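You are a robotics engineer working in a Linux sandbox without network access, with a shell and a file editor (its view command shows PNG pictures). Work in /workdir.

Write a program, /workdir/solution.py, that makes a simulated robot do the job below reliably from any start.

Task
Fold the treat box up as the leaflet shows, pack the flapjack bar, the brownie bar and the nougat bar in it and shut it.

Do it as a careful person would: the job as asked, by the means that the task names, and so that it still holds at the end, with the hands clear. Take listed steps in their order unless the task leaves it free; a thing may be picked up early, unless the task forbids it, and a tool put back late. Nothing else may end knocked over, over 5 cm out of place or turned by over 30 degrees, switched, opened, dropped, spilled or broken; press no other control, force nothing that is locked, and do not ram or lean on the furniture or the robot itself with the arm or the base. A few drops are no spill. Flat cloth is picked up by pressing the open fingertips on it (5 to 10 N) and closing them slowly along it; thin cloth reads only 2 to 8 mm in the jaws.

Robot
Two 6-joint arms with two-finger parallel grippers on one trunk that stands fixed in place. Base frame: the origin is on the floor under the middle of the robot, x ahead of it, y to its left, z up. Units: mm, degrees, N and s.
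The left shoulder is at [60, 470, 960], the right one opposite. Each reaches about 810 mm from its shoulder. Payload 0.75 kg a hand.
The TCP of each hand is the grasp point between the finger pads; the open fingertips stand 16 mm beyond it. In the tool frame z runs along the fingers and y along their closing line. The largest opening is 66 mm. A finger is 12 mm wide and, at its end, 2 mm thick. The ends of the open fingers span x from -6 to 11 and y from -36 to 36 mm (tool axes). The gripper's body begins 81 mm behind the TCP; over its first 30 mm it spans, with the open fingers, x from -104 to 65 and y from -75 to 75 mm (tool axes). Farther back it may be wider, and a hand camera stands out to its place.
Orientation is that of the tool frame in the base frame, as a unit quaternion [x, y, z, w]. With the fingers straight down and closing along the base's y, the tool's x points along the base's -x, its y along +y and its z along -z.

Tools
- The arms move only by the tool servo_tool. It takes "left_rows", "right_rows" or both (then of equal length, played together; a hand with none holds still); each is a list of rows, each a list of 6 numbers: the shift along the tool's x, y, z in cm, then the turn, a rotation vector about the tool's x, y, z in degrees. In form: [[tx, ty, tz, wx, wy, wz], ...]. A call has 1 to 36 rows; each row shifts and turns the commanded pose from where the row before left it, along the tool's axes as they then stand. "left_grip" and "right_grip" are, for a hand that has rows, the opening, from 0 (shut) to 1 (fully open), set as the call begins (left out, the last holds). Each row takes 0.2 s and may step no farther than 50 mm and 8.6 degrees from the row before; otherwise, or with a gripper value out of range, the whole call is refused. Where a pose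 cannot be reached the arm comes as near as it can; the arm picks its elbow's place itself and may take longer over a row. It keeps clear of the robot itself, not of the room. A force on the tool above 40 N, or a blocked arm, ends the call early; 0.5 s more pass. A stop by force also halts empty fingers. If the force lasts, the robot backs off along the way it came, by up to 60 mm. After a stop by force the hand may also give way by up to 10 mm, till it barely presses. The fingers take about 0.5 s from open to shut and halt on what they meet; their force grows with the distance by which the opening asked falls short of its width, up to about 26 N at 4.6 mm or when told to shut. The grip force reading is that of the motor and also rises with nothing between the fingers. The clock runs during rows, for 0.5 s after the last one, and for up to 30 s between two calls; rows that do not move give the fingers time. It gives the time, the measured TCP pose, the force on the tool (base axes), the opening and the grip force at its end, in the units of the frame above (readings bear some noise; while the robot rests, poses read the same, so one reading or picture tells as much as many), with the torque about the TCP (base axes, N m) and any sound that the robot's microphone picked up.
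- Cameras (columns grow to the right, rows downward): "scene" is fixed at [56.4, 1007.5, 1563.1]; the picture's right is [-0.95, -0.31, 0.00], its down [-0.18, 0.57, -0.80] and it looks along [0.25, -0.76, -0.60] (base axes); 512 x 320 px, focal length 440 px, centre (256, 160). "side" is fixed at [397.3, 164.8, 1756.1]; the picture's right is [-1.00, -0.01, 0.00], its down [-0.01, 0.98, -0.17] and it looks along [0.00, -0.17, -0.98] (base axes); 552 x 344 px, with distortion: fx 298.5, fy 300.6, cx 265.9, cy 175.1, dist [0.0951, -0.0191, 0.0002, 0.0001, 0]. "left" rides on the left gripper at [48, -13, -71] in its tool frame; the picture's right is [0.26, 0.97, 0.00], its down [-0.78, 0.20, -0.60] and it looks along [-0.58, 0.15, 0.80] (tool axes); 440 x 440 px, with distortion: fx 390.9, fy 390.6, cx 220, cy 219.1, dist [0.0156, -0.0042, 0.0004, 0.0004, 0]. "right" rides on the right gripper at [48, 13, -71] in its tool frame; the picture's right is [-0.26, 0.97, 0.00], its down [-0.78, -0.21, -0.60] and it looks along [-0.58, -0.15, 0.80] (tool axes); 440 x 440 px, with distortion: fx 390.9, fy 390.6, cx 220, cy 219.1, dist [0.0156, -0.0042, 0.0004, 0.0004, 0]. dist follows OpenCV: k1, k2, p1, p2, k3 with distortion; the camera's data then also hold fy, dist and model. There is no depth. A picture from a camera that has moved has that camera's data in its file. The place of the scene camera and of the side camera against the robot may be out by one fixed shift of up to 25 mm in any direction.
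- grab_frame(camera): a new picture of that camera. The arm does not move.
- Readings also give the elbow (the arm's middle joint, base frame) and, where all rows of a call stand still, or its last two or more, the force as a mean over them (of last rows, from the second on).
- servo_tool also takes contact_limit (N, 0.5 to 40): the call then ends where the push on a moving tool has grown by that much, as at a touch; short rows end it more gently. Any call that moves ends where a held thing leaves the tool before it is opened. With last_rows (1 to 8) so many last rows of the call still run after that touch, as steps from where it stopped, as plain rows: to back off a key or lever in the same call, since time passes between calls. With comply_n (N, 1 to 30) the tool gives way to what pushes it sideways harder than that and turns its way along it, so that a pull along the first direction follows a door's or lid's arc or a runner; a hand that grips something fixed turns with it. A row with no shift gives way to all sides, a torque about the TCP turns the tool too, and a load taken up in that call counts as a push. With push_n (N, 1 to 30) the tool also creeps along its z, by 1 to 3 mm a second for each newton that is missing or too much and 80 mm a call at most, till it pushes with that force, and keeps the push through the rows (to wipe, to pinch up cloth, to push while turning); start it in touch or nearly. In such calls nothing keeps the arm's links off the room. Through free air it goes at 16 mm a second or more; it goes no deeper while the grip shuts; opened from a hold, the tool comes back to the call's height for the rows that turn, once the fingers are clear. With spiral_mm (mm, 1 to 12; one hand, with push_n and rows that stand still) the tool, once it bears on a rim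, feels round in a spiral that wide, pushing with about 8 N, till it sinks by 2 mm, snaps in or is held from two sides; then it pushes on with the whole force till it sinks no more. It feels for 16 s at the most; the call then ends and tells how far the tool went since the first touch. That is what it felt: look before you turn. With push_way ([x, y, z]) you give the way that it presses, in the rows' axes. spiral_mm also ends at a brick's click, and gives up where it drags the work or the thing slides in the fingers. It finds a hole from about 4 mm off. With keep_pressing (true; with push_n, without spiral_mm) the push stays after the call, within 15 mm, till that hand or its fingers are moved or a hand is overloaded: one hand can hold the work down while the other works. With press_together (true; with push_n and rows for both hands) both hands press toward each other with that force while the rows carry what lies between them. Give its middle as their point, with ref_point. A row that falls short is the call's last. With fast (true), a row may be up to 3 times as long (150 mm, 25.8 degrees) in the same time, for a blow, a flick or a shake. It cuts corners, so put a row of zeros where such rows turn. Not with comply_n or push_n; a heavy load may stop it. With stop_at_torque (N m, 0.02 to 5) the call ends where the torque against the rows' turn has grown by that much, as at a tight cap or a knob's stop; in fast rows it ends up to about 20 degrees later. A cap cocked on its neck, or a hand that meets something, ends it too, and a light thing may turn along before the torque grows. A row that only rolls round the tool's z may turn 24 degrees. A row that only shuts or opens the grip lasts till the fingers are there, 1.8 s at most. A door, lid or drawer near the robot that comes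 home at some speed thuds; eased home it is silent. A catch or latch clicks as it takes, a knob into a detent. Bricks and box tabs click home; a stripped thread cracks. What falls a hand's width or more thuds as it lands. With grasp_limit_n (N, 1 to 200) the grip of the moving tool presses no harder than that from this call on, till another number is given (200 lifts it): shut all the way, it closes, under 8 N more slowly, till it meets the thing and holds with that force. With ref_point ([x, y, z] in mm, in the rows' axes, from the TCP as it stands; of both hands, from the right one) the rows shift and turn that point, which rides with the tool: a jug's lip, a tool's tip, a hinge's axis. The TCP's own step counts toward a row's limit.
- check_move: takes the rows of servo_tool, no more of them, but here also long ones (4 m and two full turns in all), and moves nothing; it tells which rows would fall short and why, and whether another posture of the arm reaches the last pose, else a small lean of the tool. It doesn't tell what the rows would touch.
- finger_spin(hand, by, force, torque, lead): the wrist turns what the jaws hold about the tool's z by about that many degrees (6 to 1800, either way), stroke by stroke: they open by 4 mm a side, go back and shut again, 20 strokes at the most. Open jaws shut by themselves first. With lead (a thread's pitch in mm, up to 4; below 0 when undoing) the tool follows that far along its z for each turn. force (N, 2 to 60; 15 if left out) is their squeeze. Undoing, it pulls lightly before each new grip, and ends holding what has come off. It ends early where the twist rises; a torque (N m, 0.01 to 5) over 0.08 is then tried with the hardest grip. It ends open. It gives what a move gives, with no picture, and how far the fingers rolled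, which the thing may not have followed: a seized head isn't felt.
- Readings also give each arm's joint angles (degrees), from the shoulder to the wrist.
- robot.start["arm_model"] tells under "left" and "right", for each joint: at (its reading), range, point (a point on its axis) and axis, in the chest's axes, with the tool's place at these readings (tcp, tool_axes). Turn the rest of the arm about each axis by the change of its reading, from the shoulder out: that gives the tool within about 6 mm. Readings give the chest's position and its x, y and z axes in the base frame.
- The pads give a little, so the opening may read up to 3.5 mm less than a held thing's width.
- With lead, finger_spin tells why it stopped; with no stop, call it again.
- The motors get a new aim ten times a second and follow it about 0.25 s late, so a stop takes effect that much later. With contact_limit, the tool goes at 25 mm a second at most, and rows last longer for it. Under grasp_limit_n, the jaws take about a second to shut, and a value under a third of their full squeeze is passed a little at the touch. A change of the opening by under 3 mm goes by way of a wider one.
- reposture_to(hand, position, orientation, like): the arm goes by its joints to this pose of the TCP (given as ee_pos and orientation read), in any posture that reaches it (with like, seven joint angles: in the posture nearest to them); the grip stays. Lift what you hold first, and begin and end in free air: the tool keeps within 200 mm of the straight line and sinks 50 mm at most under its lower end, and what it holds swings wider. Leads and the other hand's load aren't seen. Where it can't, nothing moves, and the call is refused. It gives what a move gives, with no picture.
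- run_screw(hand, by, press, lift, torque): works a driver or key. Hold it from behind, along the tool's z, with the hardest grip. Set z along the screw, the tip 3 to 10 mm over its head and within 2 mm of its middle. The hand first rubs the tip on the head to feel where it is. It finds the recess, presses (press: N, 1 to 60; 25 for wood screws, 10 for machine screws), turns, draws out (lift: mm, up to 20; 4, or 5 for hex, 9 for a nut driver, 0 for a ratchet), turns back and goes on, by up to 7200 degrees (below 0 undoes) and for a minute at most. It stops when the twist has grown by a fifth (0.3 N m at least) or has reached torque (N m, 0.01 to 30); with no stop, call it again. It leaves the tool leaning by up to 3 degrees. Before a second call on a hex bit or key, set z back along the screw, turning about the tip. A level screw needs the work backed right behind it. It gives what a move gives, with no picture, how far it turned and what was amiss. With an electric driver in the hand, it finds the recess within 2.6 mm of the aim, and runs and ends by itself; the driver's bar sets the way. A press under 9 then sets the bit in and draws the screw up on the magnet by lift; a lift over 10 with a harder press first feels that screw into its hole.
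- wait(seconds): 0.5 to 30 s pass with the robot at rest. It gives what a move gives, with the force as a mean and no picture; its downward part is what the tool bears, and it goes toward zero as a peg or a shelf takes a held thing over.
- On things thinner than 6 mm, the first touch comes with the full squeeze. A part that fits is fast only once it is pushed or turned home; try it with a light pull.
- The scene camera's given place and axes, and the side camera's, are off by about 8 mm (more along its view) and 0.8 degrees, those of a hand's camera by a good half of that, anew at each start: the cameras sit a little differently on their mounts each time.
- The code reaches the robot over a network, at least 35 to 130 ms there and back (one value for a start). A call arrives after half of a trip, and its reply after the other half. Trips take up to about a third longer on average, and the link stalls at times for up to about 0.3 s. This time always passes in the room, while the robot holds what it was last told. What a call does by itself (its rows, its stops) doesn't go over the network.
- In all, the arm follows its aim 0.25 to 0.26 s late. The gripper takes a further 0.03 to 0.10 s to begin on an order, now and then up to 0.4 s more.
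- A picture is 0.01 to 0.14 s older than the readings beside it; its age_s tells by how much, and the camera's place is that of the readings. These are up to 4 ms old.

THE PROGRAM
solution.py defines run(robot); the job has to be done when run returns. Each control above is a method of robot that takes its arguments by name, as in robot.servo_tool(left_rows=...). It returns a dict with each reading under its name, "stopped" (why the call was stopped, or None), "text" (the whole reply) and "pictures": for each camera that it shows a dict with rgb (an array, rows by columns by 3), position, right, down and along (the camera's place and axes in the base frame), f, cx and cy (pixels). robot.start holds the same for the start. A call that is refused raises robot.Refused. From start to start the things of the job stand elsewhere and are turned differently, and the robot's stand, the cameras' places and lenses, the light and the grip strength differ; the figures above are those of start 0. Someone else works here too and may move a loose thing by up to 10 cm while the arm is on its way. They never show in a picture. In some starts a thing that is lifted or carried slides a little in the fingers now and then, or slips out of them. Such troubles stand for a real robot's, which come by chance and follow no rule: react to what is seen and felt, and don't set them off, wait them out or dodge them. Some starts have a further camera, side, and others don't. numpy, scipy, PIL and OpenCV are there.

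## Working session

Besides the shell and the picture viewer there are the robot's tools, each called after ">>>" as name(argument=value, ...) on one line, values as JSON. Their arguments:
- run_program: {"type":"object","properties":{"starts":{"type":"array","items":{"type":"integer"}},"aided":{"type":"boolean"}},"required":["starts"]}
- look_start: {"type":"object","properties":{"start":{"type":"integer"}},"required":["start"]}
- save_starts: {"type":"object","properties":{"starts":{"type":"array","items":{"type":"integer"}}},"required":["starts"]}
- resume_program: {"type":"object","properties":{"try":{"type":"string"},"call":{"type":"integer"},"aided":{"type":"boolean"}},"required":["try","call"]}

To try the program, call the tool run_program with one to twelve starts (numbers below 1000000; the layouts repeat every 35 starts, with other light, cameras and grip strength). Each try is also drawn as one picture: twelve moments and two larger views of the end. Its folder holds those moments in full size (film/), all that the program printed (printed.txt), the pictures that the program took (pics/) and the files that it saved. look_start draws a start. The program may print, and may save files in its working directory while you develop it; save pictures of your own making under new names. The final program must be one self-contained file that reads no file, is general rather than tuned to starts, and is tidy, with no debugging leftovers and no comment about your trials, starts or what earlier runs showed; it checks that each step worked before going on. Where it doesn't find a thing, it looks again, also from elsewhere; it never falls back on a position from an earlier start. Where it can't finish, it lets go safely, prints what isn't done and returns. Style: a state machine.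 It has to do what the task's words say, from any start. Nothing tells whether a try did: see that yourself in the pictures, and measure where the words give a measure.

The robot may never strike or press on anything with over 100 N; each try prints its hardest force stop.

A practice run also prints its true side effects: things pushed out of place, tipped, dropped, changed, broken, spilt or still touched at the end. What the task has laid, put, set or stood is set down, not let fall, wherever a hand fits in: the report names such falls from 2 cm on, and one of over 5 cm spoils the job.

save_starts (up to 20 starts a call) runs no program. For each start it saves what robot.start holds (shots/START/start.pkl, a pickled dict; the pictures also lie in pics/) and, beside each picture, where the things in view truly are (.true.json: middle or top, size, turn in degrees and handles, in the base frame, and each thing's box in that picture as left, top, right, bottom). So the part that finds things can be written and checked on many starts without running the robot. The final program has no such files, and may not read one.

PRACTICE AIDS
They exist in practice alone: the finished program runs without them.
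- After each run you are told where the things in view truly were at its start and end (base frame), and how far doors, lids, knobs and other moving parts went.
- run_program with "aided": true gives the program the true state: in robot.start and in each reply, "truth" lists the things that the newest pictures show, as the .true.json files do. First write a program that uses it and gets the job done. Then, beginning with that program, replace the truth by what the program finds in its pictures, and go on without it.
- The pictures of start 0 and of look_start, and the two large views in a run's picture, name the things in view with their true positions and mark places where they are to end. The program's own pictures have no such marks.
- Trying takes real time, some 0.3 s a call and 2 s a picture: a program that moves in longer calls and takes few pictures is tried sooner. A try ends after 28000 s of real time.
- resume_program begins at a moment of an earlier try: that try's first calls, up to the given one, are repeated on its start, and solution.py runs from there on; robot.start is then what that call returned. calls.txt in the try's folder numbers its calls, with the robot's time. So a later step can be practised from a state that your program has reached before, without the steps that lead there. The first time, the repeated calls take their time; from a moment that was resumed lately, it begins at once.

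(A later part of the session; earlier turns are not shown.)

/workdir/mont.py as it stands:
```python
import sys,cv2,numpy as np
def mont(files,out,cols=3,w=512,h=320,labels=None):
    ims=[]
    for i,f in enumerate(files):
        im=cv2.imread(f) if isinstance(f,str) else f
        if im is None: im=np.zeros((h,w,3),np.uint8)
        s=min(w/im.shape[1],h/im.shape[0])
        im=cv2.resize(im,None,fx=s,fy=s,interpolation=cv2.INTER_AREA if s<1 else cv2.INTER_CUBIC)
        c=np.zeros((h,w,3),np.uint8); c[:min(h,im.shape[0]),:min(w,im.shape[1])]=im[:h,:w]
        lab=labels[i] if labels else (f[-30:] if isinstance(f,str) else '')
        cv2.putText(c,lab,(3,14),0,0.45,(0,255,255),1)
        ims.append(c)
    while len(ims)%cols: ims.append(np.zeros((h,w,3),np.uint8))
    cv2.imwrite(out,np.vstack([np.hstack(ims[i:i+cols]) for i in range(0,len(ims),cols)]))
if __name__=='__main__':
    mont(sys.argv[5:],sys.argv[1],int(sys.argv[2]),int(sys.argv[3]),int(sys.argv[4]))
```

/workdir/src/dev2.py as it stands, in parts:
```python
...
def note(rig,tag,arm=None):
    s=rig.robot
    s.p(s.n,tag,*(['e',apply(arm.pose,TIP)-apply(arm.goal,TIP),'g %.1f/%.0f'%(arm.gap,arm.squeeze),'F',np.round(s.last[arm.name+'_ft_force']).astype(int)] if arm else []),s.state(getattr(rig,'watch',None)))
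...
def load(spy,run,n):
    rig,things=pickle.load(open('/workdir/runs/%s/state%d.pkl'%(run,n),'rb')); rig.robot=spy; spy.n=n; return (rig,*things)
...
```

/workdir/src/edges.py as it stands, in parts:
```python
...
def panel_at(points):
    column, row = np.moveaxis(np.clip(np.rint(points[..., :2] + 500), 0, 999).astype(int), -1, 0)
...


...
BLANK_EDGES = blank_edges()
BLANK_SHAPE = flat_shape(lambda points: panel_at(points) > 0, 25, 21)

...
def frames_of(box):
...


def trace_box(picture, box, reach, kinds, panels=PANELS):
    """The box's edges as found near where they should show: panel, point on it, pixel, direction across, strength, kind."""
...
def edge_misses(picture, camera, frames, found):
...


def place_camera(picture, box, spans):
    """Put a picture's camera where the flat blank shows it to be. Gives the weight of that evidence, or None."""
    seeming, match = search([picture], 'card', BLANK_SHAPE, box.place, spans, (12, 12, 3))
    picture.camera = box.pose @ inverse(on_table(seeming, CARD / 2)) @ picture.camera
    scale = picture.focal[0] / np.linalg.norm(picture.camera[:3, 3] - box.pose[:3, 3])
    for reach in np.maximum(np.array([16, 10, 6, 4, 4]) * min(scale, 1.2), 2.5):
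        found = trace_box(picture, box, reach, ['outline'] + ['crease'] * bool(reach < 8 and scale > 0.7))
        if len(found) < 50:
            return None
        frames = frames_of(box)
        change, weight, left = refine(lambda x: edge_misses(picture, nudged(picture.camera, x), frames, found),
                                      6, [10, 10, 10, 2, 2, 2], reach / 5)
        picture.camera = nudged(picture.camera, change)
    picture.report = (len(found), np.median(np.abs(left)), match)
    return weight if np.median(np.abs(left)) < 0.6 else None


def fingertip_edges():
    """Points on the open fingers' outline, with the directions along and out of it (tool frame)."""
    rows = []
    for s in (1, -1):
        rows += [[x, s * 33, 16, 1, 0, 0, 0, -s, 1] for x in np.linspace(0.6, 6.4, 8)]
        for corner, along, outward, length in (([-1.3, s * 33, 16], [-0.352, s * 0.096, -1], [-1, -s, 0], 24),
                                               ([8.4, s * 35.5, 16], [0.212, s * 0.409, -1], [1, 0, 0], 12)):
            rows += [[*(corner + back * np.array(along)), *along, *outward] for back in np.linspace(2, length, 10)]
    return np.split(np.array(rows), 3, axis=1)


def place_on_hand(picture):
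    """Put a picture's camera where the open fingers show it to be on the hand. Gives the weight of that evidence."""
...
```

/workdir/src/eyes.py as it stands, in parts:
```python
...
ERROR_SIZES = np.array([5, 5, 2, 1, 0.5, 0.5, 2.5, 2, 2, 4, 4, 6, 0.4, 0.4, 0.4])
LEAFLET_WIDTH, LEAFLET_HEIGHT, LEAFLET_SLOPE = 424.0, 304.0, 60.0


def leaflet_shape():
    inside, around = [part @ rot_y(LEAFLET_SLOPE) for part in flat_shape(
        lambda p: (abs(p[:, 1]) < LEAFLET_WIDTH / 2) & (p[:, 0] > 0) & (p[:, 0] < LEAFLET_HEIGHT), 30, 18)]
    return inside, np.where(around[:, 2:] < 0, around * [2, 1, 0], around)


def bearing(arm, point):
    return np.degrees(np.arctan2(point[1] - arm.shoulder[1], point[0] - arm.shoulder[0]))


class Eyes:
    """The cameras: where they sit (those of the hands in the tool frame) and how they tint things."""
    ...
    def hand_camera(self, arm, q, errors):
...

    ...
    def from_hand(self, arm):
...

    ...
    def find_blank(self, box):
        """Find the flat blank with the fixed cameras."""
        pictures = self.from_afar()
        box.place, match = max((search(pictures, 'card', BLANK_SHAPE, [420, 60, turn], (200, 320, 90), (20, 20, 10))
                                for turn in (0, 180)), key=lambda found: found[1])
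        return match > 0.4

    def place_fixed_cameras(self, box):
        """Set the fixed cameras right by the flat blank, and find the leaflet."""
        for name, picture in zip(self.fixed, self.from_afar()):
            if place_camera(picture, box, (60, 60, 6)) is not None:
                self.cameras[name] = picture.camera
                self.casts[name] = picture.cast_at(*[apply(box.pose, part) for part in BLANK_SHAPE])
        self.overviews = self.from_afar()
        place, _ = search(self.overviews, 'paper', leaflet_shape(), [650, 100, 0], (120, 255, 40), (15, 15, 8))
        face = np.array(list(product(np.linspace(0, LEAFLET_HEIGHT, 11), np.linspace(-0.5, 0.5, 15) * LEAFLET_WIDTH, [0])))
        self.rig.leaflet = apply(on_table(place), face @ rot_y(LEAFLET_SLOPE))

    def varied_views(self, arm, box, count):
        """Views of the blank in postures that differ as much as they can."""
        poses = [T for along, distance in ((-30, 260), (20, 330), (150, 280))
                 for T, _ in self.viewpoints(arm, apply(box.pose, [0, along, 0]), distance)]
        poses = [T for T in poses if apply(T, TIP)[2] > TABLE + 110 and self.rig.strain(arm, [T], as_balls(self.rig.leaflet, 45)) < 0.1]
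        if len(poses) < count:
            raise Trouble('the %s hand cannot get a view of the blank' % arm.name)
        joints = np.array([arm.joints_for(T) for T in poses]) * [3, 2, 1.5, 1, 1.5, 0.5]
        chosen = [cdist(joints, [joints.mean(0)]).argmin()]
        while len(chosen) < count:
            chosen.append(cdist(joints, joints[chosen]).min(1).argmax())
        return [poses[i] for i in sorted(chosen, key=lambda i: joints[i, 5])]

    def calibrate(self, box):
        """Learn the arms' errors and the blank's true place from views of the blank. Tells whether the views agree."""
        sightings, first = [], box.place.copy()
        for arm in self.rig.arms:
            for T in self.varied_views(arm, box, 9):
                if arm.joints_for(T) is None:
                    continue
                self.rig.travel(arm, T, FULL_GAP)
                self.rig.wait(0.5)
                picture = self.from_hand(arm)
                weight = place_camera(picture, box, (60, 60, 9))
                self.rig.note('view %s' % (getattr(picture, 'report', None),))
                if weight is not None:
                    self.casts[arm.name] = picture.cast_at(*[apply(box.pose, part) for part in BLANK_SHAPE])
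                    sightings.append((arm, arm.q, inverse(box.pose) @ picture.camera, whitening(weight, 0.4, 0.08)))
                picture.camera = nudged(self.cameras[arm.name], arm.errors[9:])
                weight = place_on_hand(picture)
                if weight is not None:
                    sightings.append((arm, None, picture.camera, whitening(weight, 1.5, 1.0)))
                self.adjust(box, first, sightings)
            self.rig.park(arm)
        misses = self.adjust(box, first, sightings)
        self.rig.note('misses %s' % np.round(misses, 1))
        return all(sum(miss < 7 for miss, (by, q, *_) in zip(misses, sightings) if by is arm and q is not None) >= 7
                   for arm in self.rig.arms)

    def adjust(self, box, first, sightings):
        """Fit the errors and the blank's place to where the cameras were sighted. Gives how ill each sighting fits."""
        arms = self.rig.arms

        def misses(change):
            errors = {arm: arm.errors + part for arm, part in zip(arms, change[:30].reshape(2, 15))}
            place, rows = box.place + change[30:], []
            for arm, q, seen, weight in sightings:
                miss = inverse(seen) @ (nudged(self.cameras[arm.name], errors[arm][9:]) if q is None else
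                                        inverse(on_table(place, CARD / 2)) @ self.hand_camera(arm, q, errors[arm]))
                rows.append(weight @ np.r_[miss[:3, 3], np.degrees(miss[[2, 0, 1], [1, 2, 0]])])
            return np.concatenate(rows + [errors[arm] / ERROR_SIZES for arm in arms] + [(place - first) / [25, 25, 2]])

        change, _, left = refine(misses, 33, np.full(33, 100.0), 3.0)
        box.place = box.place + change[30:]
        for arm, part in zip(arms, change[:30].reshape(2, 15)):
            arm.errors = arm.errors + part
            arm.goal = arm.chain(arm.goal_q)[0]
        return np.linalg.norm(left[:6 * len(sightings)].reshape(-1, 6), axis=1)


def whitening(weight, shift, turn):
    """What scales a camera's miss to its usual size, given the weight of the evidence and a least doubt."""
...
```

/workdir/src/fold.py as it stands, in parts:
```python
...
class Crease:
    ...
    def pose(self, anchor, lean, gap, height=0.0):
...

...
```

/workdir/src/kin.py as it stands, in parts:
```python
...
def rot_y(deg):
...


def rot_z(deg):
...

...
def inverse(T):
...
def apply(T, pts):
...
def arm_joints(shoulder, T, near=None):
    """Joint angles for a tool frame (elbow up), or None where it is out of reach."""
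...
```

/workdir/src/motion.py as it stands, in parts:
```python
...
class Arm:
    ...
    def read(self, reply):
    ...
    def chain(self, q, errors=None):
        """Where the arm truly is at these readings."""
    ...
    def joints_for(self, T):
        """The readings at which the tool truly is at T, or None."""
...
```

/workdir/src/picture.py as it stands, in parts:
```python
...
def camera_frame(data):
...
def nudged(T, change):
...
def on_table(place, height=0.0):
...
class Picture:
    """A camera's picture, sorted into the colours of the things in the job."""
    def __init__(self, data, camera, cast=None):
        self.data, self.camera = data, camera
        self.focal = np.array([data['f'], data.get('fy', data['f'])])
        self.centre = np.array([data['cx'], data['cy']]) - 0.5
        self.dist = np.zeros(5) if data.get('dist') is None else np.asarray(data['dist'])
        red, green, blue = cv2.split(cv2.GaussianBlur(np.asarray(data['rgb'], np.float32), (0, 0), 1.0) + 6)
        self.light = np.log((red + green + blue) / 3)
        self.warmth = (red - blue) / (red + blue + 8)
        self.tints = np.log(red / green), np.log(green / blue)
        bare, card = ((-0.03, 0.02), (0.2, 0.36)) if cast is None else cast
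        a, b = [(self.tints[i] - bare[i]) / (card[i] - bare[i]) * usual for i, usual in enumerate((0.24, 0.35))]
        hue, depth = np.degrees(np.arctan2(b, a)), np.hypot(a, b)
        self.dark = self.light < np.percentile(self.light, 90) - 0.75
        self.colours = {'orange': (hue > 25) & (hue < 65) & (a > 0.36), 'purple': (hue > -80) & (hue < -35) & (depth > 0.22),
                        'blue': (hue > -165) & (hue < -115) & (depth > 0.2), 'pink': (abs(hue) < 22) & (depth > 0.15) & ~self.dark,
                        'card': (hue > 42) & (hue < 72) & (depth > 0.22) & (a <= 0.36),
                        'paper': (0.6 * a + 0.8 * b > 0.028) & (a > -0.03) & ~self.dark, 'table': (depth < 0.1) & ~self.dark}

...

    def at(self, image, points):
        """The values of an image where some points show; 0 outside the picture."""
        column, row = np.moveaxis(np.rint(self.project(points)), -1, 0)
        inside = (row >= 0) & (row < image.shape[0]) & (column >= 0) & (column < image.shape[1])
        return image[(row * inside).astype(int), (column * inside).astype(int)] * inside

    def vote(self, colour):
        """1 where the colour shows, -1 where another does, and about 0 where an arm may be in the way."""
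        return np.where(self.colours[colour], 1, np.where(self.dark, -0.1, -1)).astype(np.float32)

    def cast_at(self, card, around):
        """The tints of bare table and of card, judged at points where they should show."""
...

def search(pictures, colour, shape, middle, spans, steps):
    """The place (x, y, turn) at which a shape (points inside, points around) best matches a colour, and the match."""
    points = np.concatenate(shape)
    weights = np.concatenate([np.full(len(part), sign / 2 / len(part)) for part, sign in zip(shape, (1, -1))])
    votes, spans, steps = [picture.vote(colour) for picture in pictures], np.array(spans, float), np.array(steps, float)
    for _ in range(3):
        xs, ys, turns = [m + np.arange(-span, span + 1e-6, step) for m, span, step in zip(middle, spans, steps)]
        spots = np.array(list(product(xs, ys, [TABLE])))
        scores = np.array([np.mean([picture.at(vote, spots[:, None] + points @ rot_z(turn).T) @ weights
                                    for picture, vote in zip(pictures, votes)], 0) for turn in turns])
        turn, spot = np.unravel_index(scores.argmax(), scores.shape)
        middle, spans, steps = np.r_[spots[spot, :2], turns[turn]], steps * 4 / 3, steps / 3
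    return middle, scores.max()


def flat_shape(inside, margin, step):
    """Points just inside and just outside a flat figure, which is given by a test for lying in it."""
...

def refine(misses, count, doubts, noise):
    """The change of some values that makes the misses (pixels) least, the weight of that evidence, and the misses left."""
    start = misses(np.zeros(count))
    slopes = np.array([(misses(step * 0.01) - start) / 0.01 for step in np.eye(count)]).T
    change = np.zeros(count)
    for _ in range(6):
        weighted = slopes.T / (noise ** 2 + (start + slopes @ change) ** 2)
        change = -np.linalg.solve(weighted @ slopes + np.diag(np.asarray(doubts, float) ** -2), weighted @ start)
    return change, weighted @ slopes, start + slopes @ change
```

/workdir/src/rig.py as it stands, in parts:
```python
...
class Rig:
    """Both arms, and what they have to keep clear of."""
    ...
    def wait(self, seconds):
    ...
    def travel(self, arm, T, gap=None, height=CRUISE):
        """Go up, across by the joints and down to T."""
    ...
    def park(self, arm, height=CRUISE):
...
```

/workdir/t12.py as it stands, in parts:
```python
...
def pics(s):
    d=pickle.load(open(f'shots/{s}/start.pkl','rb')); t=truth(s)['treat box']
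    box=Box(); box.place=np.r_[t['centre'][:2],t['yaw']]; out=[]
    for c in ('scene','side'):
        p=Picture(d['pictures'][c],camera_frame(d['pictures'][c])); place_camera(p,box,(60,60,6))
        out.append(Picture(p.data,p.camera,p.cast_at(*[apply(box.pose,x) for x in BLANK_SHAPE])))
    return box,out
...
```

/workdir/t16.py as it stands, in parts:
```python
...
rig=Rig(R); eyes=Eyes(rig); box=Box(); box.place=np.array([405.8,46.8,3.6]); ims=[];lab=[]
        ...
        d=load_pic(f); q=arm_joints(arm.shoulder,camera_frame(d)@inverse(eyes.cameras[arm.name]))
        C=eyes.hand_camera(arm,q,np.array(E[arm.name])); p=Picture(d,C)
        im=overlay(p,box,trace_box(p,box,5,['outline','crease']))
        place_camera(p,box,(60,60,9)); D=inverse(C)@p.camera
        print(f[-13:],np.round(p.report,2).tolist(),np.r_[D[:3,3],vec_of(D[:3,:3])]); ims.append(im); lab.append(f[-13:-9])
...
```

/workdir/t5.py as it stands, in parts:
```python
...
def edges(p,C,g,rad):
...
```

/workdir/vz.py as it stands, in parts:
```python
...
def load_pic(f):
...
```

View /workdir/tmp/a.png

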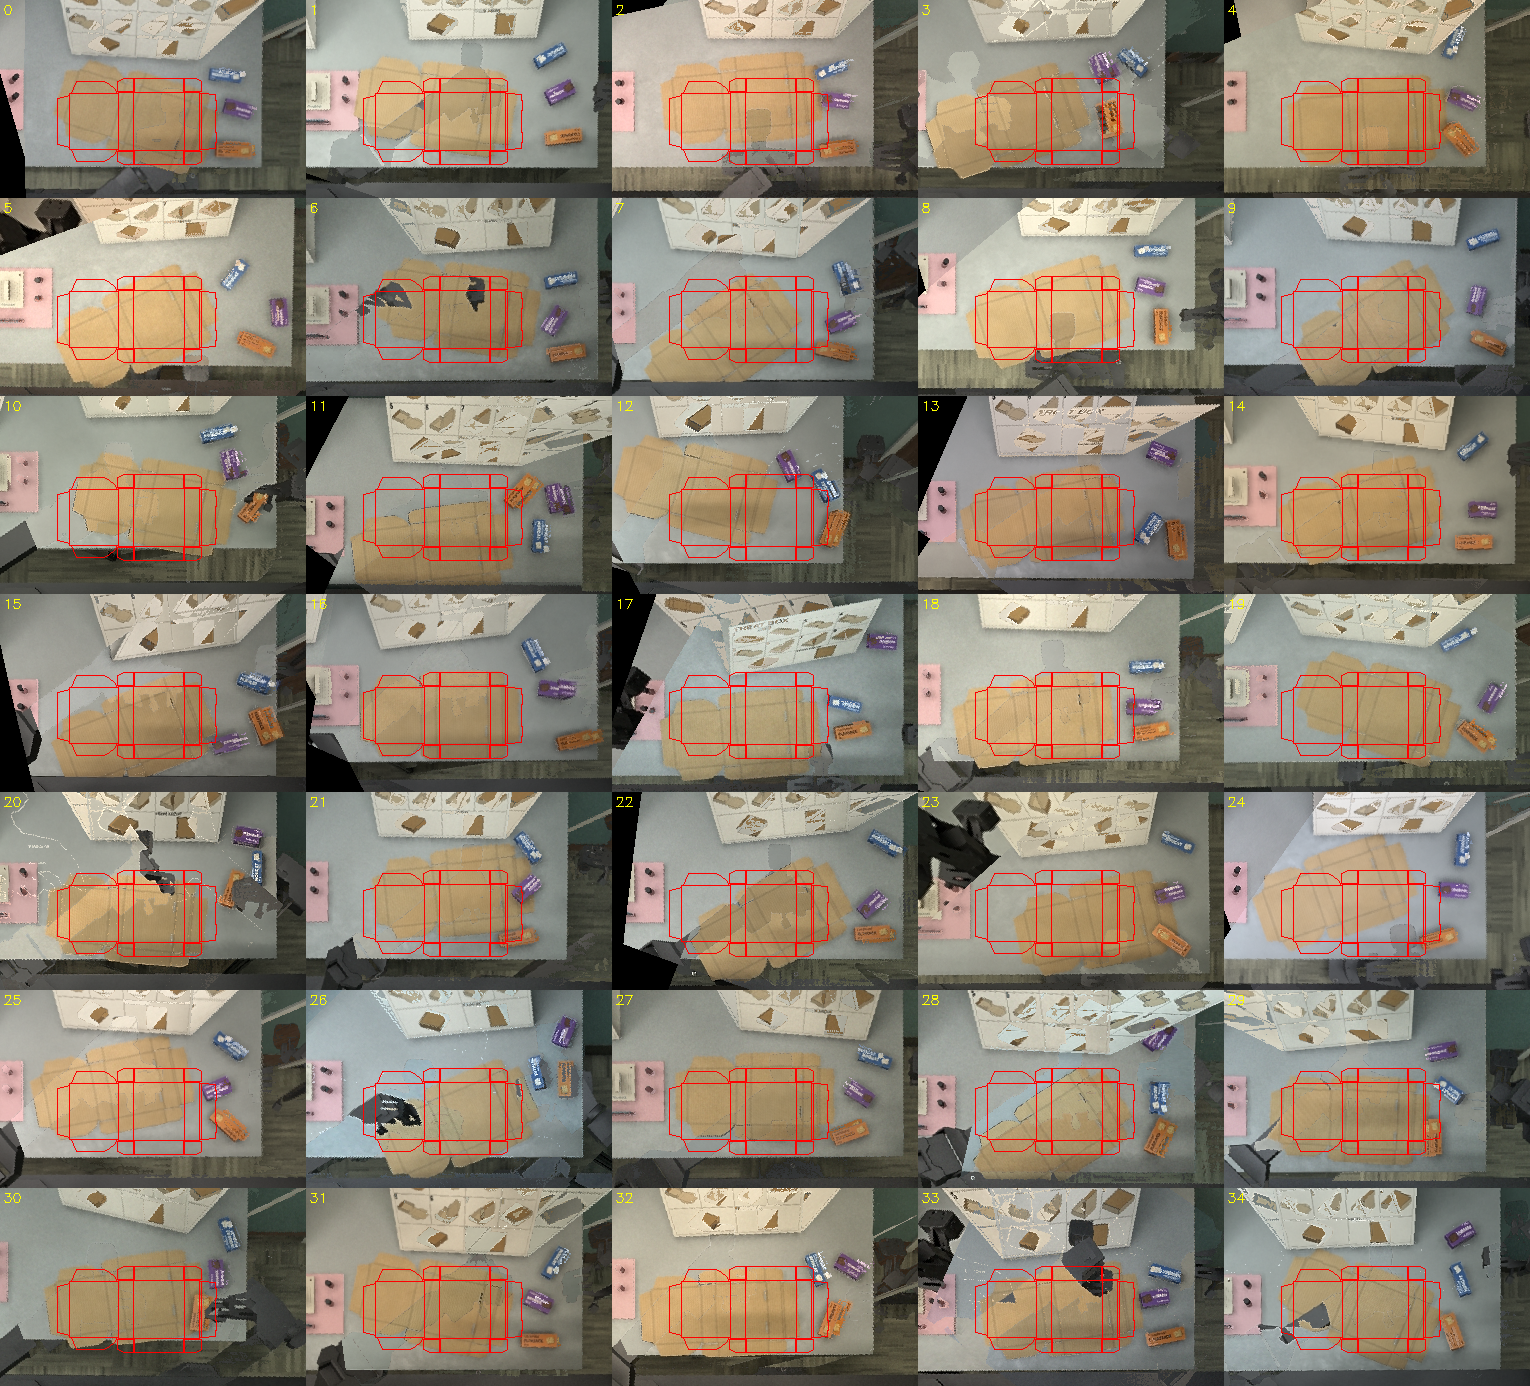

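```bash
cd /workdir; python3 - <<'E'
s=open('src/picture.py').read()
a=s.index('def search('); b=s.index('def refine(')
s=s[:a]+'''def search(pictures, colour, points, middle, spans, steps):
    """The place (x, y, turn) at which the most of a thing's points show in its colour, and their mean vote."""
    votes, spans, steps = [picture.vote(colour) for picture in pictures], np.array(spans, float), np.array(steps, float)
    for _ in range(3):
        xs, ys, turns = [m + np.arange(-span, span + 1e-6, step) for m, span, step in zip(middle, spans, steps)]
        spots = np.array(list(product(xs, ys, [TABLE])))
        scores = np.array([np.mean([picture.at(vote, spots[:, None] + points @ rot_z(turn).T).mean(1)
                                    for picture, vote in zip(pictures, votes)], 0) for turn in turns])
        turn, spot = np.unravel_index(scores.argmax(), scores.shape)
        middle, spans, steps = np.r_[spots[spot, :2], turns[turn]], steps, steps / 3
    return middle, scores.max()


def grid_points(xs, ys):
    return np.array(list(product(xs, ys, [0.0])))


'''+s[b:]
s=s.replace("""        return np.where(self.colours[colour], 1, np.where(self.dark, -0.1, -1)).astype(np.float32)
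""","""        return cv2.blur(np.where(self.colours[colour], 1, np.where(self.dark, -0.05, -1)).astype(np.float32), (7, 7))
""")
open('src/picture.py','w').write(s)
s=open('src/edges.py').read()
s=s.replace("BLANK_SHAPE = flat_shape(lambda points: panel_at(points) > 0, 25, 21)","""NEAR_BLANK = grid_points(np.arange(-420, 420, 18.0), np.arange(-420, 480, 18.0)) @ rot_z(20)
ON_BLANK = NEAR_BLANK[panel_at(NEAR_BLANK) > 0]
BESIDE_BLANK = NEAR_BLANK[(panel_at(NEAR_BLANK) == 0) & (cdist(NEAR_BLANK, ON_BLANK).min(1) < 45)]""")
s=s.replace("search([picture], 'card', BLANK_SHAPE, box.place, spans, (12, 12, 3))","search([picture], 'card', ON_BLANK, box.place, spans, (12, 12, 3))")
open('src/edges.py','w').write(s)
s=open('src/eyes.py').read()
a=s.index('LEAFLET_WIDTH, '); b=s.index('def bearing')
s=s[:a]+'''LEAFLET = grid_points(np.linspace(8, 296, 18), np.linspace(-204, 204, 25)) @ rot_y(60)


'''+s[b:]
s=s.replace("[apply(box.pose, part) for part in BLANK_SHAPE]","[apply(box.pose, part) for part in (ON_BLANK, BESIDE_BLANK)]").replace("'card', BLANK_SHAPE,","'card', ON_BLANK[::2],")
s=s.replace("leaflet_shape()","LEAFLET")
a=s.index("        face = np.array(list"); b=s.index("    def varied_views")
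s=s[:a]+"        self.rig.leaflet = apply(on_table(place), LEAFLET[::2])\n\n"+s[b:]
s=s.replace("""        return [poses[i] for i in sorted(chosen, key=lambda i: joints[i, 5])]""","""        return [arm.joints_for(poses[i]) for i in sorted(chosen, key=lambda i: joints[i, 5])]""")
s=s.replace("""            for T in self.varied_views(arm, box, 9):
                if arm.joints_for(T) is None:
                    continue
                self.rig.travel(arm, T, FULL_GAP)""","""            for q in self.varied_views(arm, box, 9):
                self.rig.travel(arm, arm.chain(q)[0], FULL_GAP)""")
s=s.replace('"""Views of the blank in postures that differ as much as they can."""','"""Joint angles for views of the blank in postures that differ as much as they can."""')
open('src/eyes.py','w').write(s)
s=open('t12.py').read()
s=s.replace("BLANK_SHAPE","(ON_BLANK,BESIDE_BLANK)")
open('t12.py','w').write(s)
s=open('t16.py').read()
s=s.replace("        C=eyes.hand","        if q is None: continue\n        C=eyes.hand").replace("        place_camera(p,box","        p.camera=camera_frame(d); place_camera(p,box")
open('t16.py','w').write(s)
E
python3 t16.py
```

```text
/013_left.png [160.0, 0.79, 0.74] [ 34.2 -50.  -51.6  -3.1  -2.5  -1.5]
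/017_left.png [263.0, 0.28, 0.65] [-1.4 -1.   1.2 -0.3  0.5  0. ]
/021_left.png [408.0, 0.24, 0.92] [ 0.5  0.7 -0.2  0.2  0.2  0.1]
/025_left.png [235.0, 0.34, 0.74] [0.1 1.7 2.4 0.1 0.2 0.1]
/030_left.png [418.0, 0.18, 0.8] [-0.5  1.5  0.5 -0.1 -0.1 -0.1]
/034_left.png [120.0, 0.41, 0.45] [-25.5   6.    8.    0.6   3.6  -0.6]
/038_left.png [287.0, 0.25, 0.69] [ 0.4  0.5  1.  -0.2  0.  -0. ]
/042_left.png [168.0, 1.03, 0.62] [-27.9 -16.5 -10.6  -1.5  -6.3   1.8]
/046_left.png [334.0, 0.25, 0.6] [ 0.7  0.2 -0.1 -0.   0.1  0. ]
053_right.png [416.0, 0.16, 0.95] [-1.4 -0.8 -0.3 -0.3  0.5  0.4]Traceback (most recent call last):
  File "/workdir/t16.py", line 13, in <module>
    print(f[-13:],np.round(p.report,2).tolist(),np.r_[D[:3,3],vec_of(D[:3,:3])]); ims.append(im); lab.append(f[-13:-9])
                           ^^^^^^^^
AttributeError: 'Picture' object has no attribute 'report'
```

View /workdir/tmp/a.png

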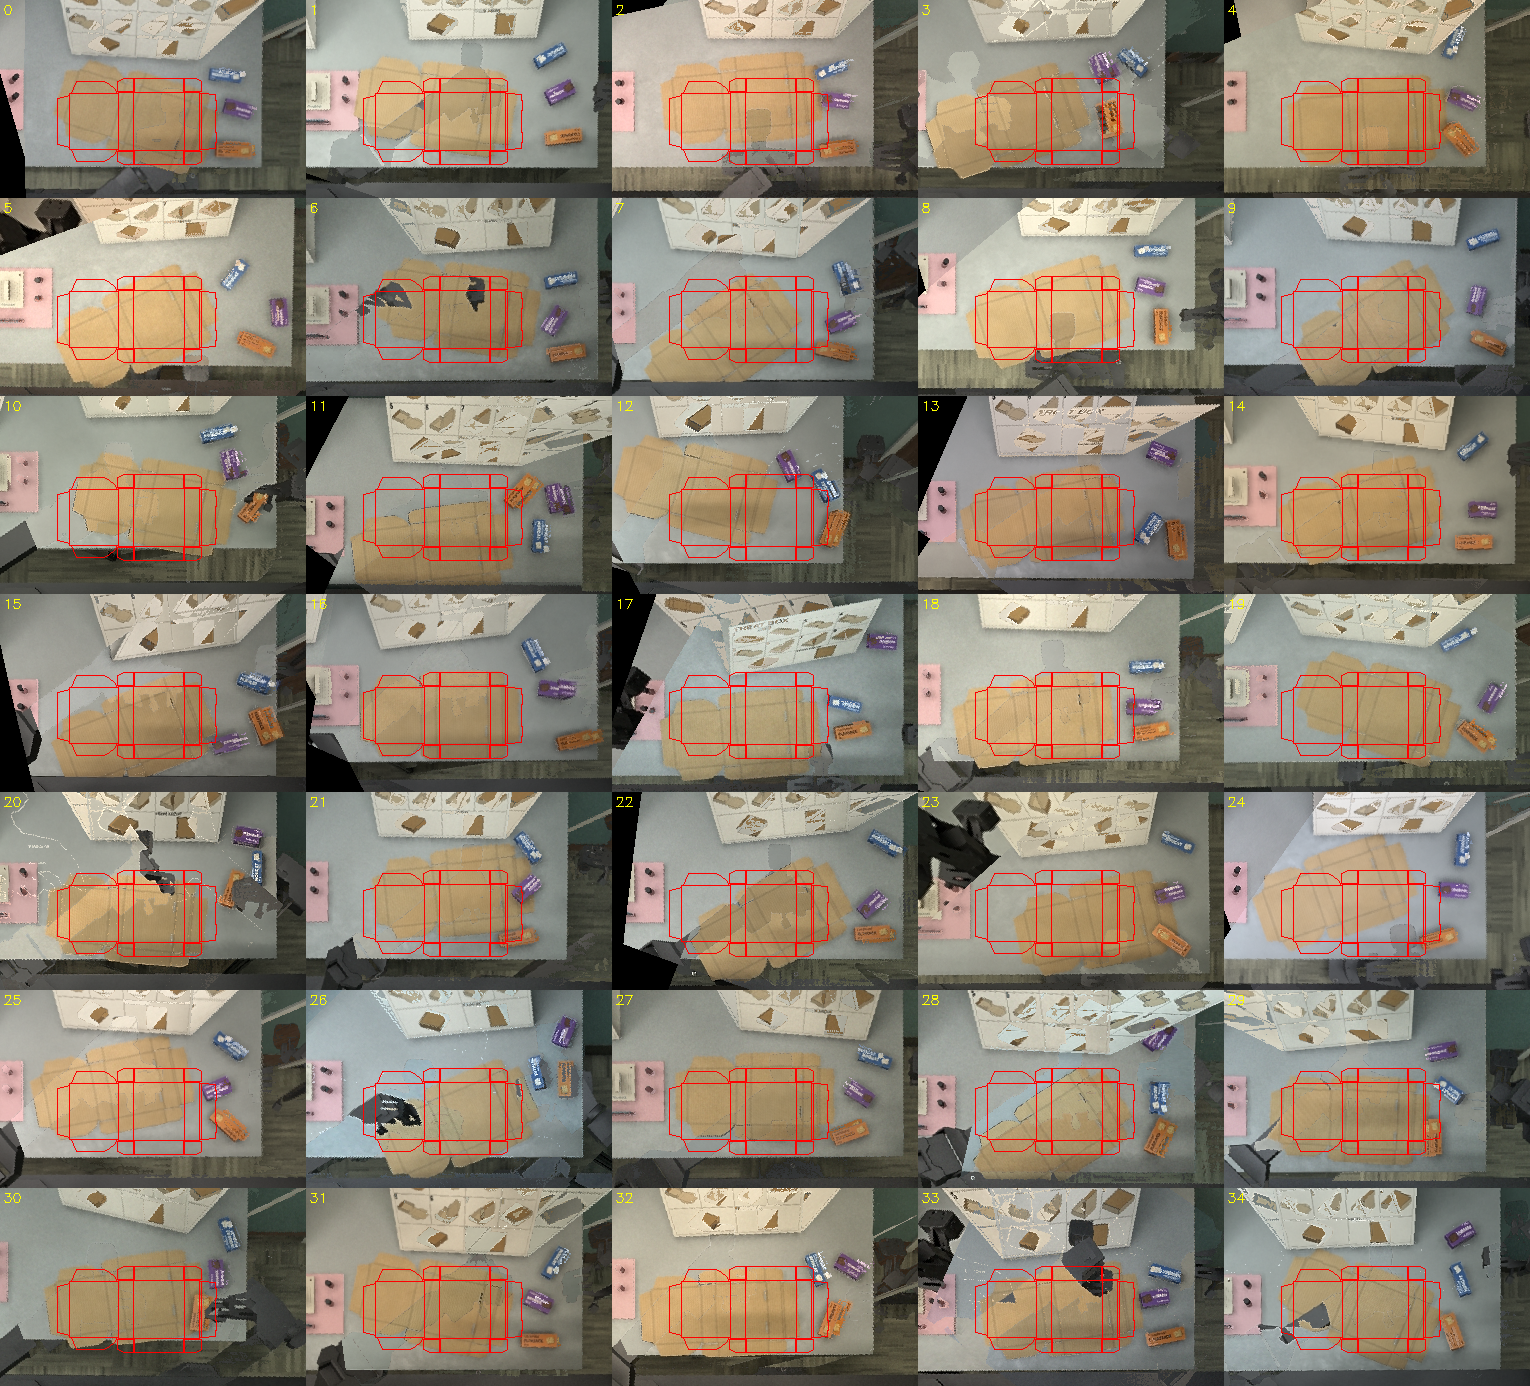

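```bash
cd /workdir; rm tmp/a.png; sed -i "s/p.camera=camera_frame(d); place/p.report=0; p.camera=camera_frame(d); place/; s/ims.append(im); lab.append(f\[-13:-9\])/ims+=[im,classes(p),overlay(p,box)]*bool(np.abs(D[:3,3]).max()>5); lab+=[f[-13:-9]]*3*bool(np.abs(D[:3,3]).max()>5)/" t16.py; python3 t16.py | tail -8
```

```text
/046_left.png [334.0, 0.25, 0.6] [ 0.7  0.2 -0.1 -0.   0.1  0. ]
053_right.png [416.0, 0.16, 0.95] [-1.4 -0.8 -0.3 -0.3  0.5  0.4]
057_right.png 0 [ -7.2 -19.   -6.   -3.2  -0.2   6.7]
065_right.png [229.0, 0.19, 0.61] [1.4 3.2 0.1 0.4 0.2 0.1]
069_right.png [162.0, 0.18, 0.47] [0.  1.  0.3 0.1 0.2 0. ]
073_right.png [312.0, 0.33, 0.69] [ 1.9 -0.9 -0.4 -0.1 -0.1  0.1]
076_right.png [135.0, 0.71, 0.83] [ 20.8  18.  -31.5   6.   -4.4   2. ]
080_right.png [279.0, 0.17, 0.57] [-0.1 -0.1  0.9 -0.1  0.1 -0.1]
```

View /workdir/tmp/a.png

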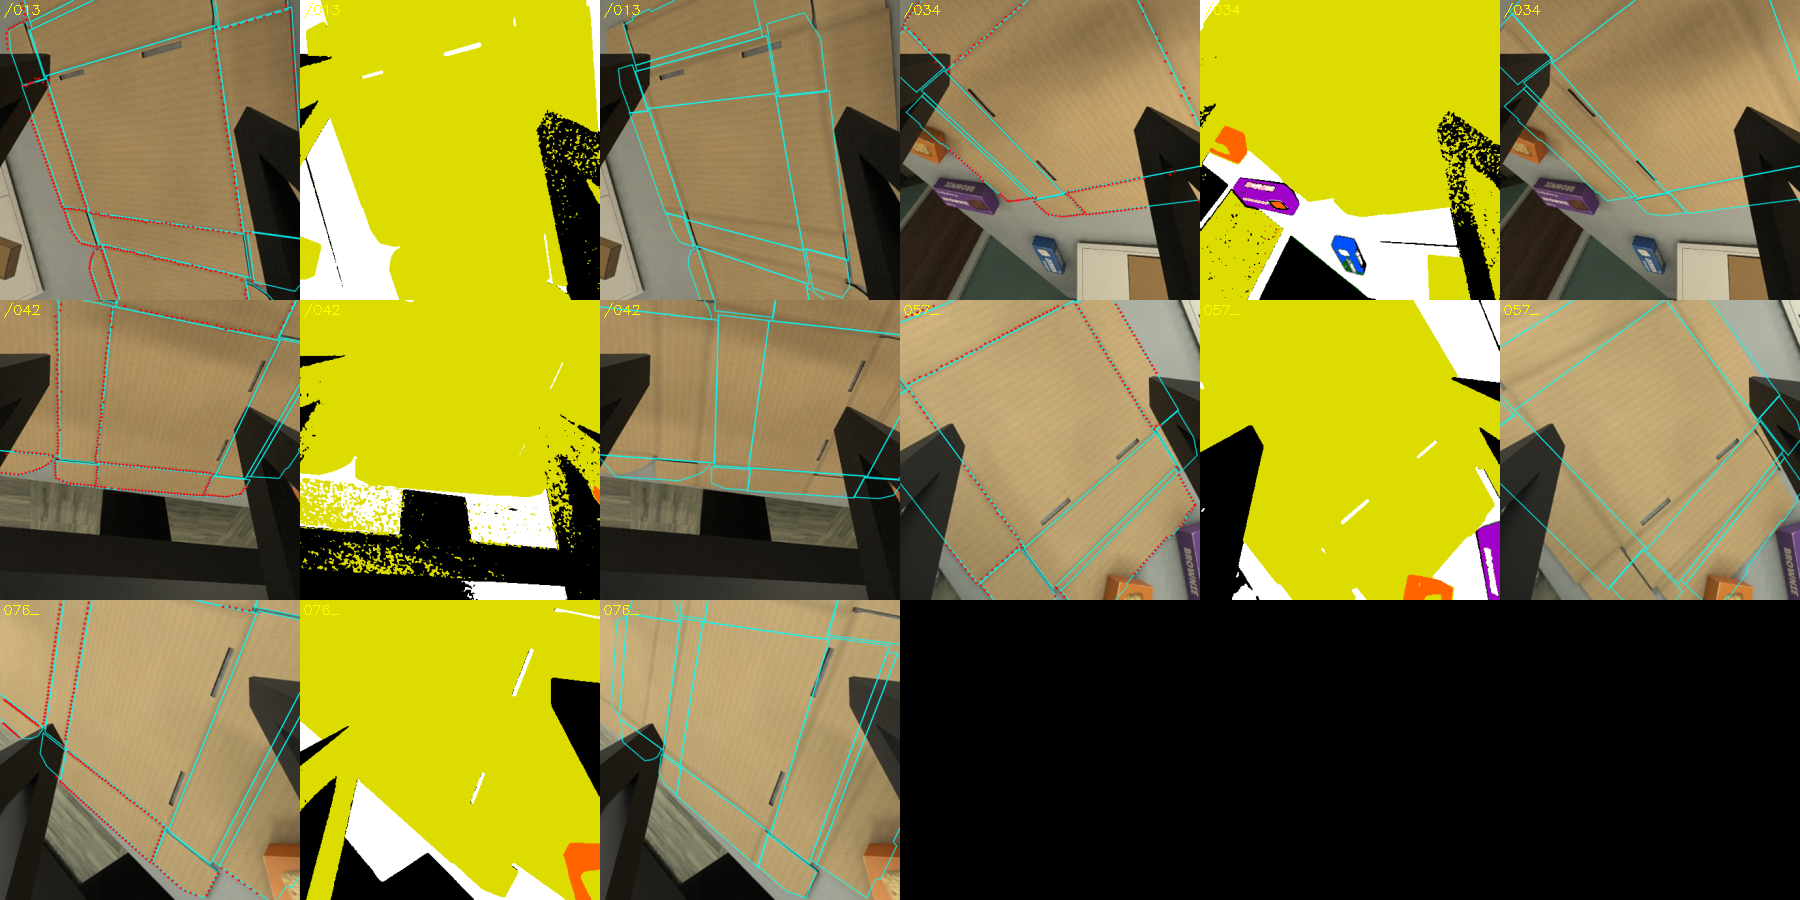

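```bash
cd /workdir; python3 - <<'E'
s=open('src/picture.py').read()
s=s.replace("""        self.dark = self.light < np.percentile(self.light, 90) - 0.75
""","""        self.dark, black = [self.light < np.percentile(self.light, 90) - by for by in (0.75, 1.1)]
""").replace("(depth > 0.22) & (a <= 0.36),","(depth > 0.22) & (a <= 0.36) & ~black,")
open('src/picture.py','w').write(s)
s=open('src/edges.py').read()
a=s.index('def place_camera('); b=s.index('def fingertip_edges')
s=s[:a]+'''def place_camera(picture, box, roughly_known):
    """Put a picture's camera where the flat blank shows it to be. Gives the weight of that evidence, or None."""
    if roughly_known:
        seeming, _ = search([picture], 'card', ON_BLANK, box.place, (60, 60, 9), (12, 12, 3))
        picture.camera = box.pose @ inverse(on_table(seeming, CARD / 2)) @ picture.camera
    frames, scale = frames_of(box), picture.scale_at(box.pose[:3, 3])
    for reach in np.maximum(np.array([16, 10] * roughly_known + [7, 4, 4]) * min(scale, 1.1), 2.5):
        found = trace_box(picture, box, reach, ['outline'] + ['crease'] * bool(reach < 8 and scale > 0.7))
        if len(found) < 50:
            return None
        change, weight, left = refine(lambda x: edge_misses(picture, nudged(picture.camera, x), frames, found),
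                                      6, [10, 10, 10, 2, 2, 2], reach / 5)
        picture.camera = nudged(picture.camera, change)
    picture.report = (len(found), np.median(np.abs(left)))
    return weight if np.median(np.abs(left)) < 0.6 else None


'''+s[b:]
open('src/edges.py','w').write(s)
s=open('src/picture.py').read()
s=s.replace('''    def at(self, image''','''    def scale_at(self, point):
        """Pixels to the millimetre."""
        return self.focal[0] / np.linalg.norm(self.camera[:3, 3] - point)

    def at(self, image''')
open('src/picture.py','w').write(s)
s=open('src/eyes.py').read()
a=s.index('    def calibrate('); b=s.index('    def adjust')
s=s[:a]+'''    def calibrate(self, box):
        """Learn the arms' errors and the blank's true place from views of the blank. Tells whether the views agree."""
        views = []
        for arm in self.rig.arms:
            for q in self.varied_views(arm, box, 10):
                self.rig.travel(arm, arm.chain(q)[0], FULL_GAP)
                self.rig.wait(0.5)
                views.append((arm, arm.q, self.from_hand(arm)))
            self.rig.park(arm)
        return self.fit_views(box, views)

    def fit_views(self, box, views):
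        first, on_hand = box.place.copy(), []
        for arm, q, picture in views[::2]:
            picture.camera = self.cameras[arm.name]
            weight = place_on_hand(picture)
            if weight is not None:
                on_hand.append((arm, None, picture.camera, whitening(weight, 1.0, 1.0)))
        for turn in range(3):
            sightings = []
            for arm, q, picture in views:
                picture.camera = self.hand_camera(arm, q, arm.errors)
                weight = place_camera(picture, box, turn == 0)
                if weight is not None:
                    sightings.append((arm, q, inverse(box.pose) @ picture.camera, whitening(weight, 0.4, 0.08)))
            for noise in (60, 15, 3)[turn:]:
                misses = self.adjust(box, first, sightings + on_hand, noise)
        for arm in self.rig.arms:
            self.learn_cast(arm.name, [picture for by, _, picture in views if by is arm], box)
        self.rig.note('misses %s' % np.round(misses, 1))
        return all(sum(miss < 7 and by is arm for miss, (by, *_) in zip(misses, sightings)) >= 8 for arm in self.rig.arms)

    def learn_cast(self, name, pictures, box):
        casts = [picture.cast_at(apply(box.pose, ON_BLANK), apply(box.pose, BESIDE_BLANK)) for picture in pictures]
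        if any(casts):
            self.casts[name] = np.median([cast for cast in casts if cast], axis=0)

'''+s[b:]
s=s.replace("def adjust(self, box, first, sightings):","def adjust(self, box, first, sightings, noise):").replace("np.full(33, 100.0), 3.0)","np.full(33, 1000.0), noise)")
s=s.replace("place_camera(picture, box, (60, 60, 6))","place_camera(picture, box, True)").replace("self.casts[name] = picture.cast_at(*[apply(box.pose, part) for part in (ON_BLANK, BESIDE_BLANK)])","self.learn_cast(name, [picture], box)")
s=s.replace("((-30, 260), (20, 330), (150, 280))","((-60, 300), (40, 400), (190, 300))")
open('src/eyes.py','w').write(s)
s=open('t12.py').read()
s=s.replace("place_camera(p,box,(60,60,6))","place_camera(p,box,True)")
open('t12.py','w').write(s)
E
cat > t16.py <<'E'
from vz import *
Rig.note=lambda s,t,a=None:print(t)
for s,pl in ((4,[388.9,51.1,4.4]),(27,[435.6,62.2,0])):
    class R: start=pickle.load(open('shots/%d/start.pkl'%s,'rb'))
    rig=Rig(R); eyes=Eyes(rig); box=Box(); box.place=np.array(pl); views=[]
    for arm in rig.arms:
        for f in sorted(glob.glob('runs/053_start%d/pics/*%s.png'%(s,arm.name)))[1:]:
            d=load_pic(f); q=arm_joints(arm.shoulder,camera_frame(d)@inverse(eyes.cameras[arm.name]))
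            if q is not None: views.append((arm,q,Picture(d,camera_frame(d))))
    t=time.time(); print(eyes.fit_views(box,views),box.place,time.time()-t,{k:np.round(v,2).tolist() for k,v in eyes.casts.items()})
    for a in rig.arms: print(np.round(a.errors,2).tolist())
E
python3 t16.py
```

```text
misses [1.1 2.2 2.2 3.4 1.3 2.5 2.1 2.1 1.3 1.3 2.3 1.9 2.6 0.6 1.  1.6 0.6 0.6 0.7 0.6 0.6 1.  1.  1. ]
False [404.4  46.1   3.5] 2.236255407333374 {'left': [[0.009999999776482582, 0.11999999731779099], [0.18000000715255737, 0.38999998569488525]], 'right': [[-0.019999999552965164, 0.07999999821186066], [0.14000000059604645, 0.3499999940395355]]}
[0.62, 0.33, -1.19, 0.34, -0.11, -0.16, -2.26, -1.14, -2.03, 1.09, 2.37, 7.43, -0.48, -0.27, -0.53]
[-1.22, -0.13, -0.43, 0.58, 0.02, 0.06, -2.56, -0.92, 0.67, -0.21, -3.48, 7.55, -0.32, -0.1, -0.43]
misses [2.6 3.  1.9 3.5 2.9 1.2 2.7 1.6 2.1 2.4 1.7 1.2 1.3 2.3 2.3 1.6 1.5 1.5 1.  0.9 1.  0.9 1.  0.6 0.6 0.6 0.6]
True [448.5  47.1  -0.9] 2.515124797821045 {'left': [[-0.019999999552965164, 0.09000000357627869], [0.15000000596046448, 0.36000001430511475]], 'right': [[-0.019999999552965164, 0.07000000029802322], [0.15000000596046448, 0.3400000035762787]]}
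[-1.39, 3.8, -0.27, 0.48, -0.24, 0.24, -3.61, -2.43, -2.17, 2.41, 0.05, -3.71, 0.3, 0.02, 0.04]
[0.88, -3.12, -1.27, -0.87, -0.28, -0.01, 1.67, 0.93, 1.93, 0.91, -0.62, -2.5, 0.06, 0.26, 0.06]
```

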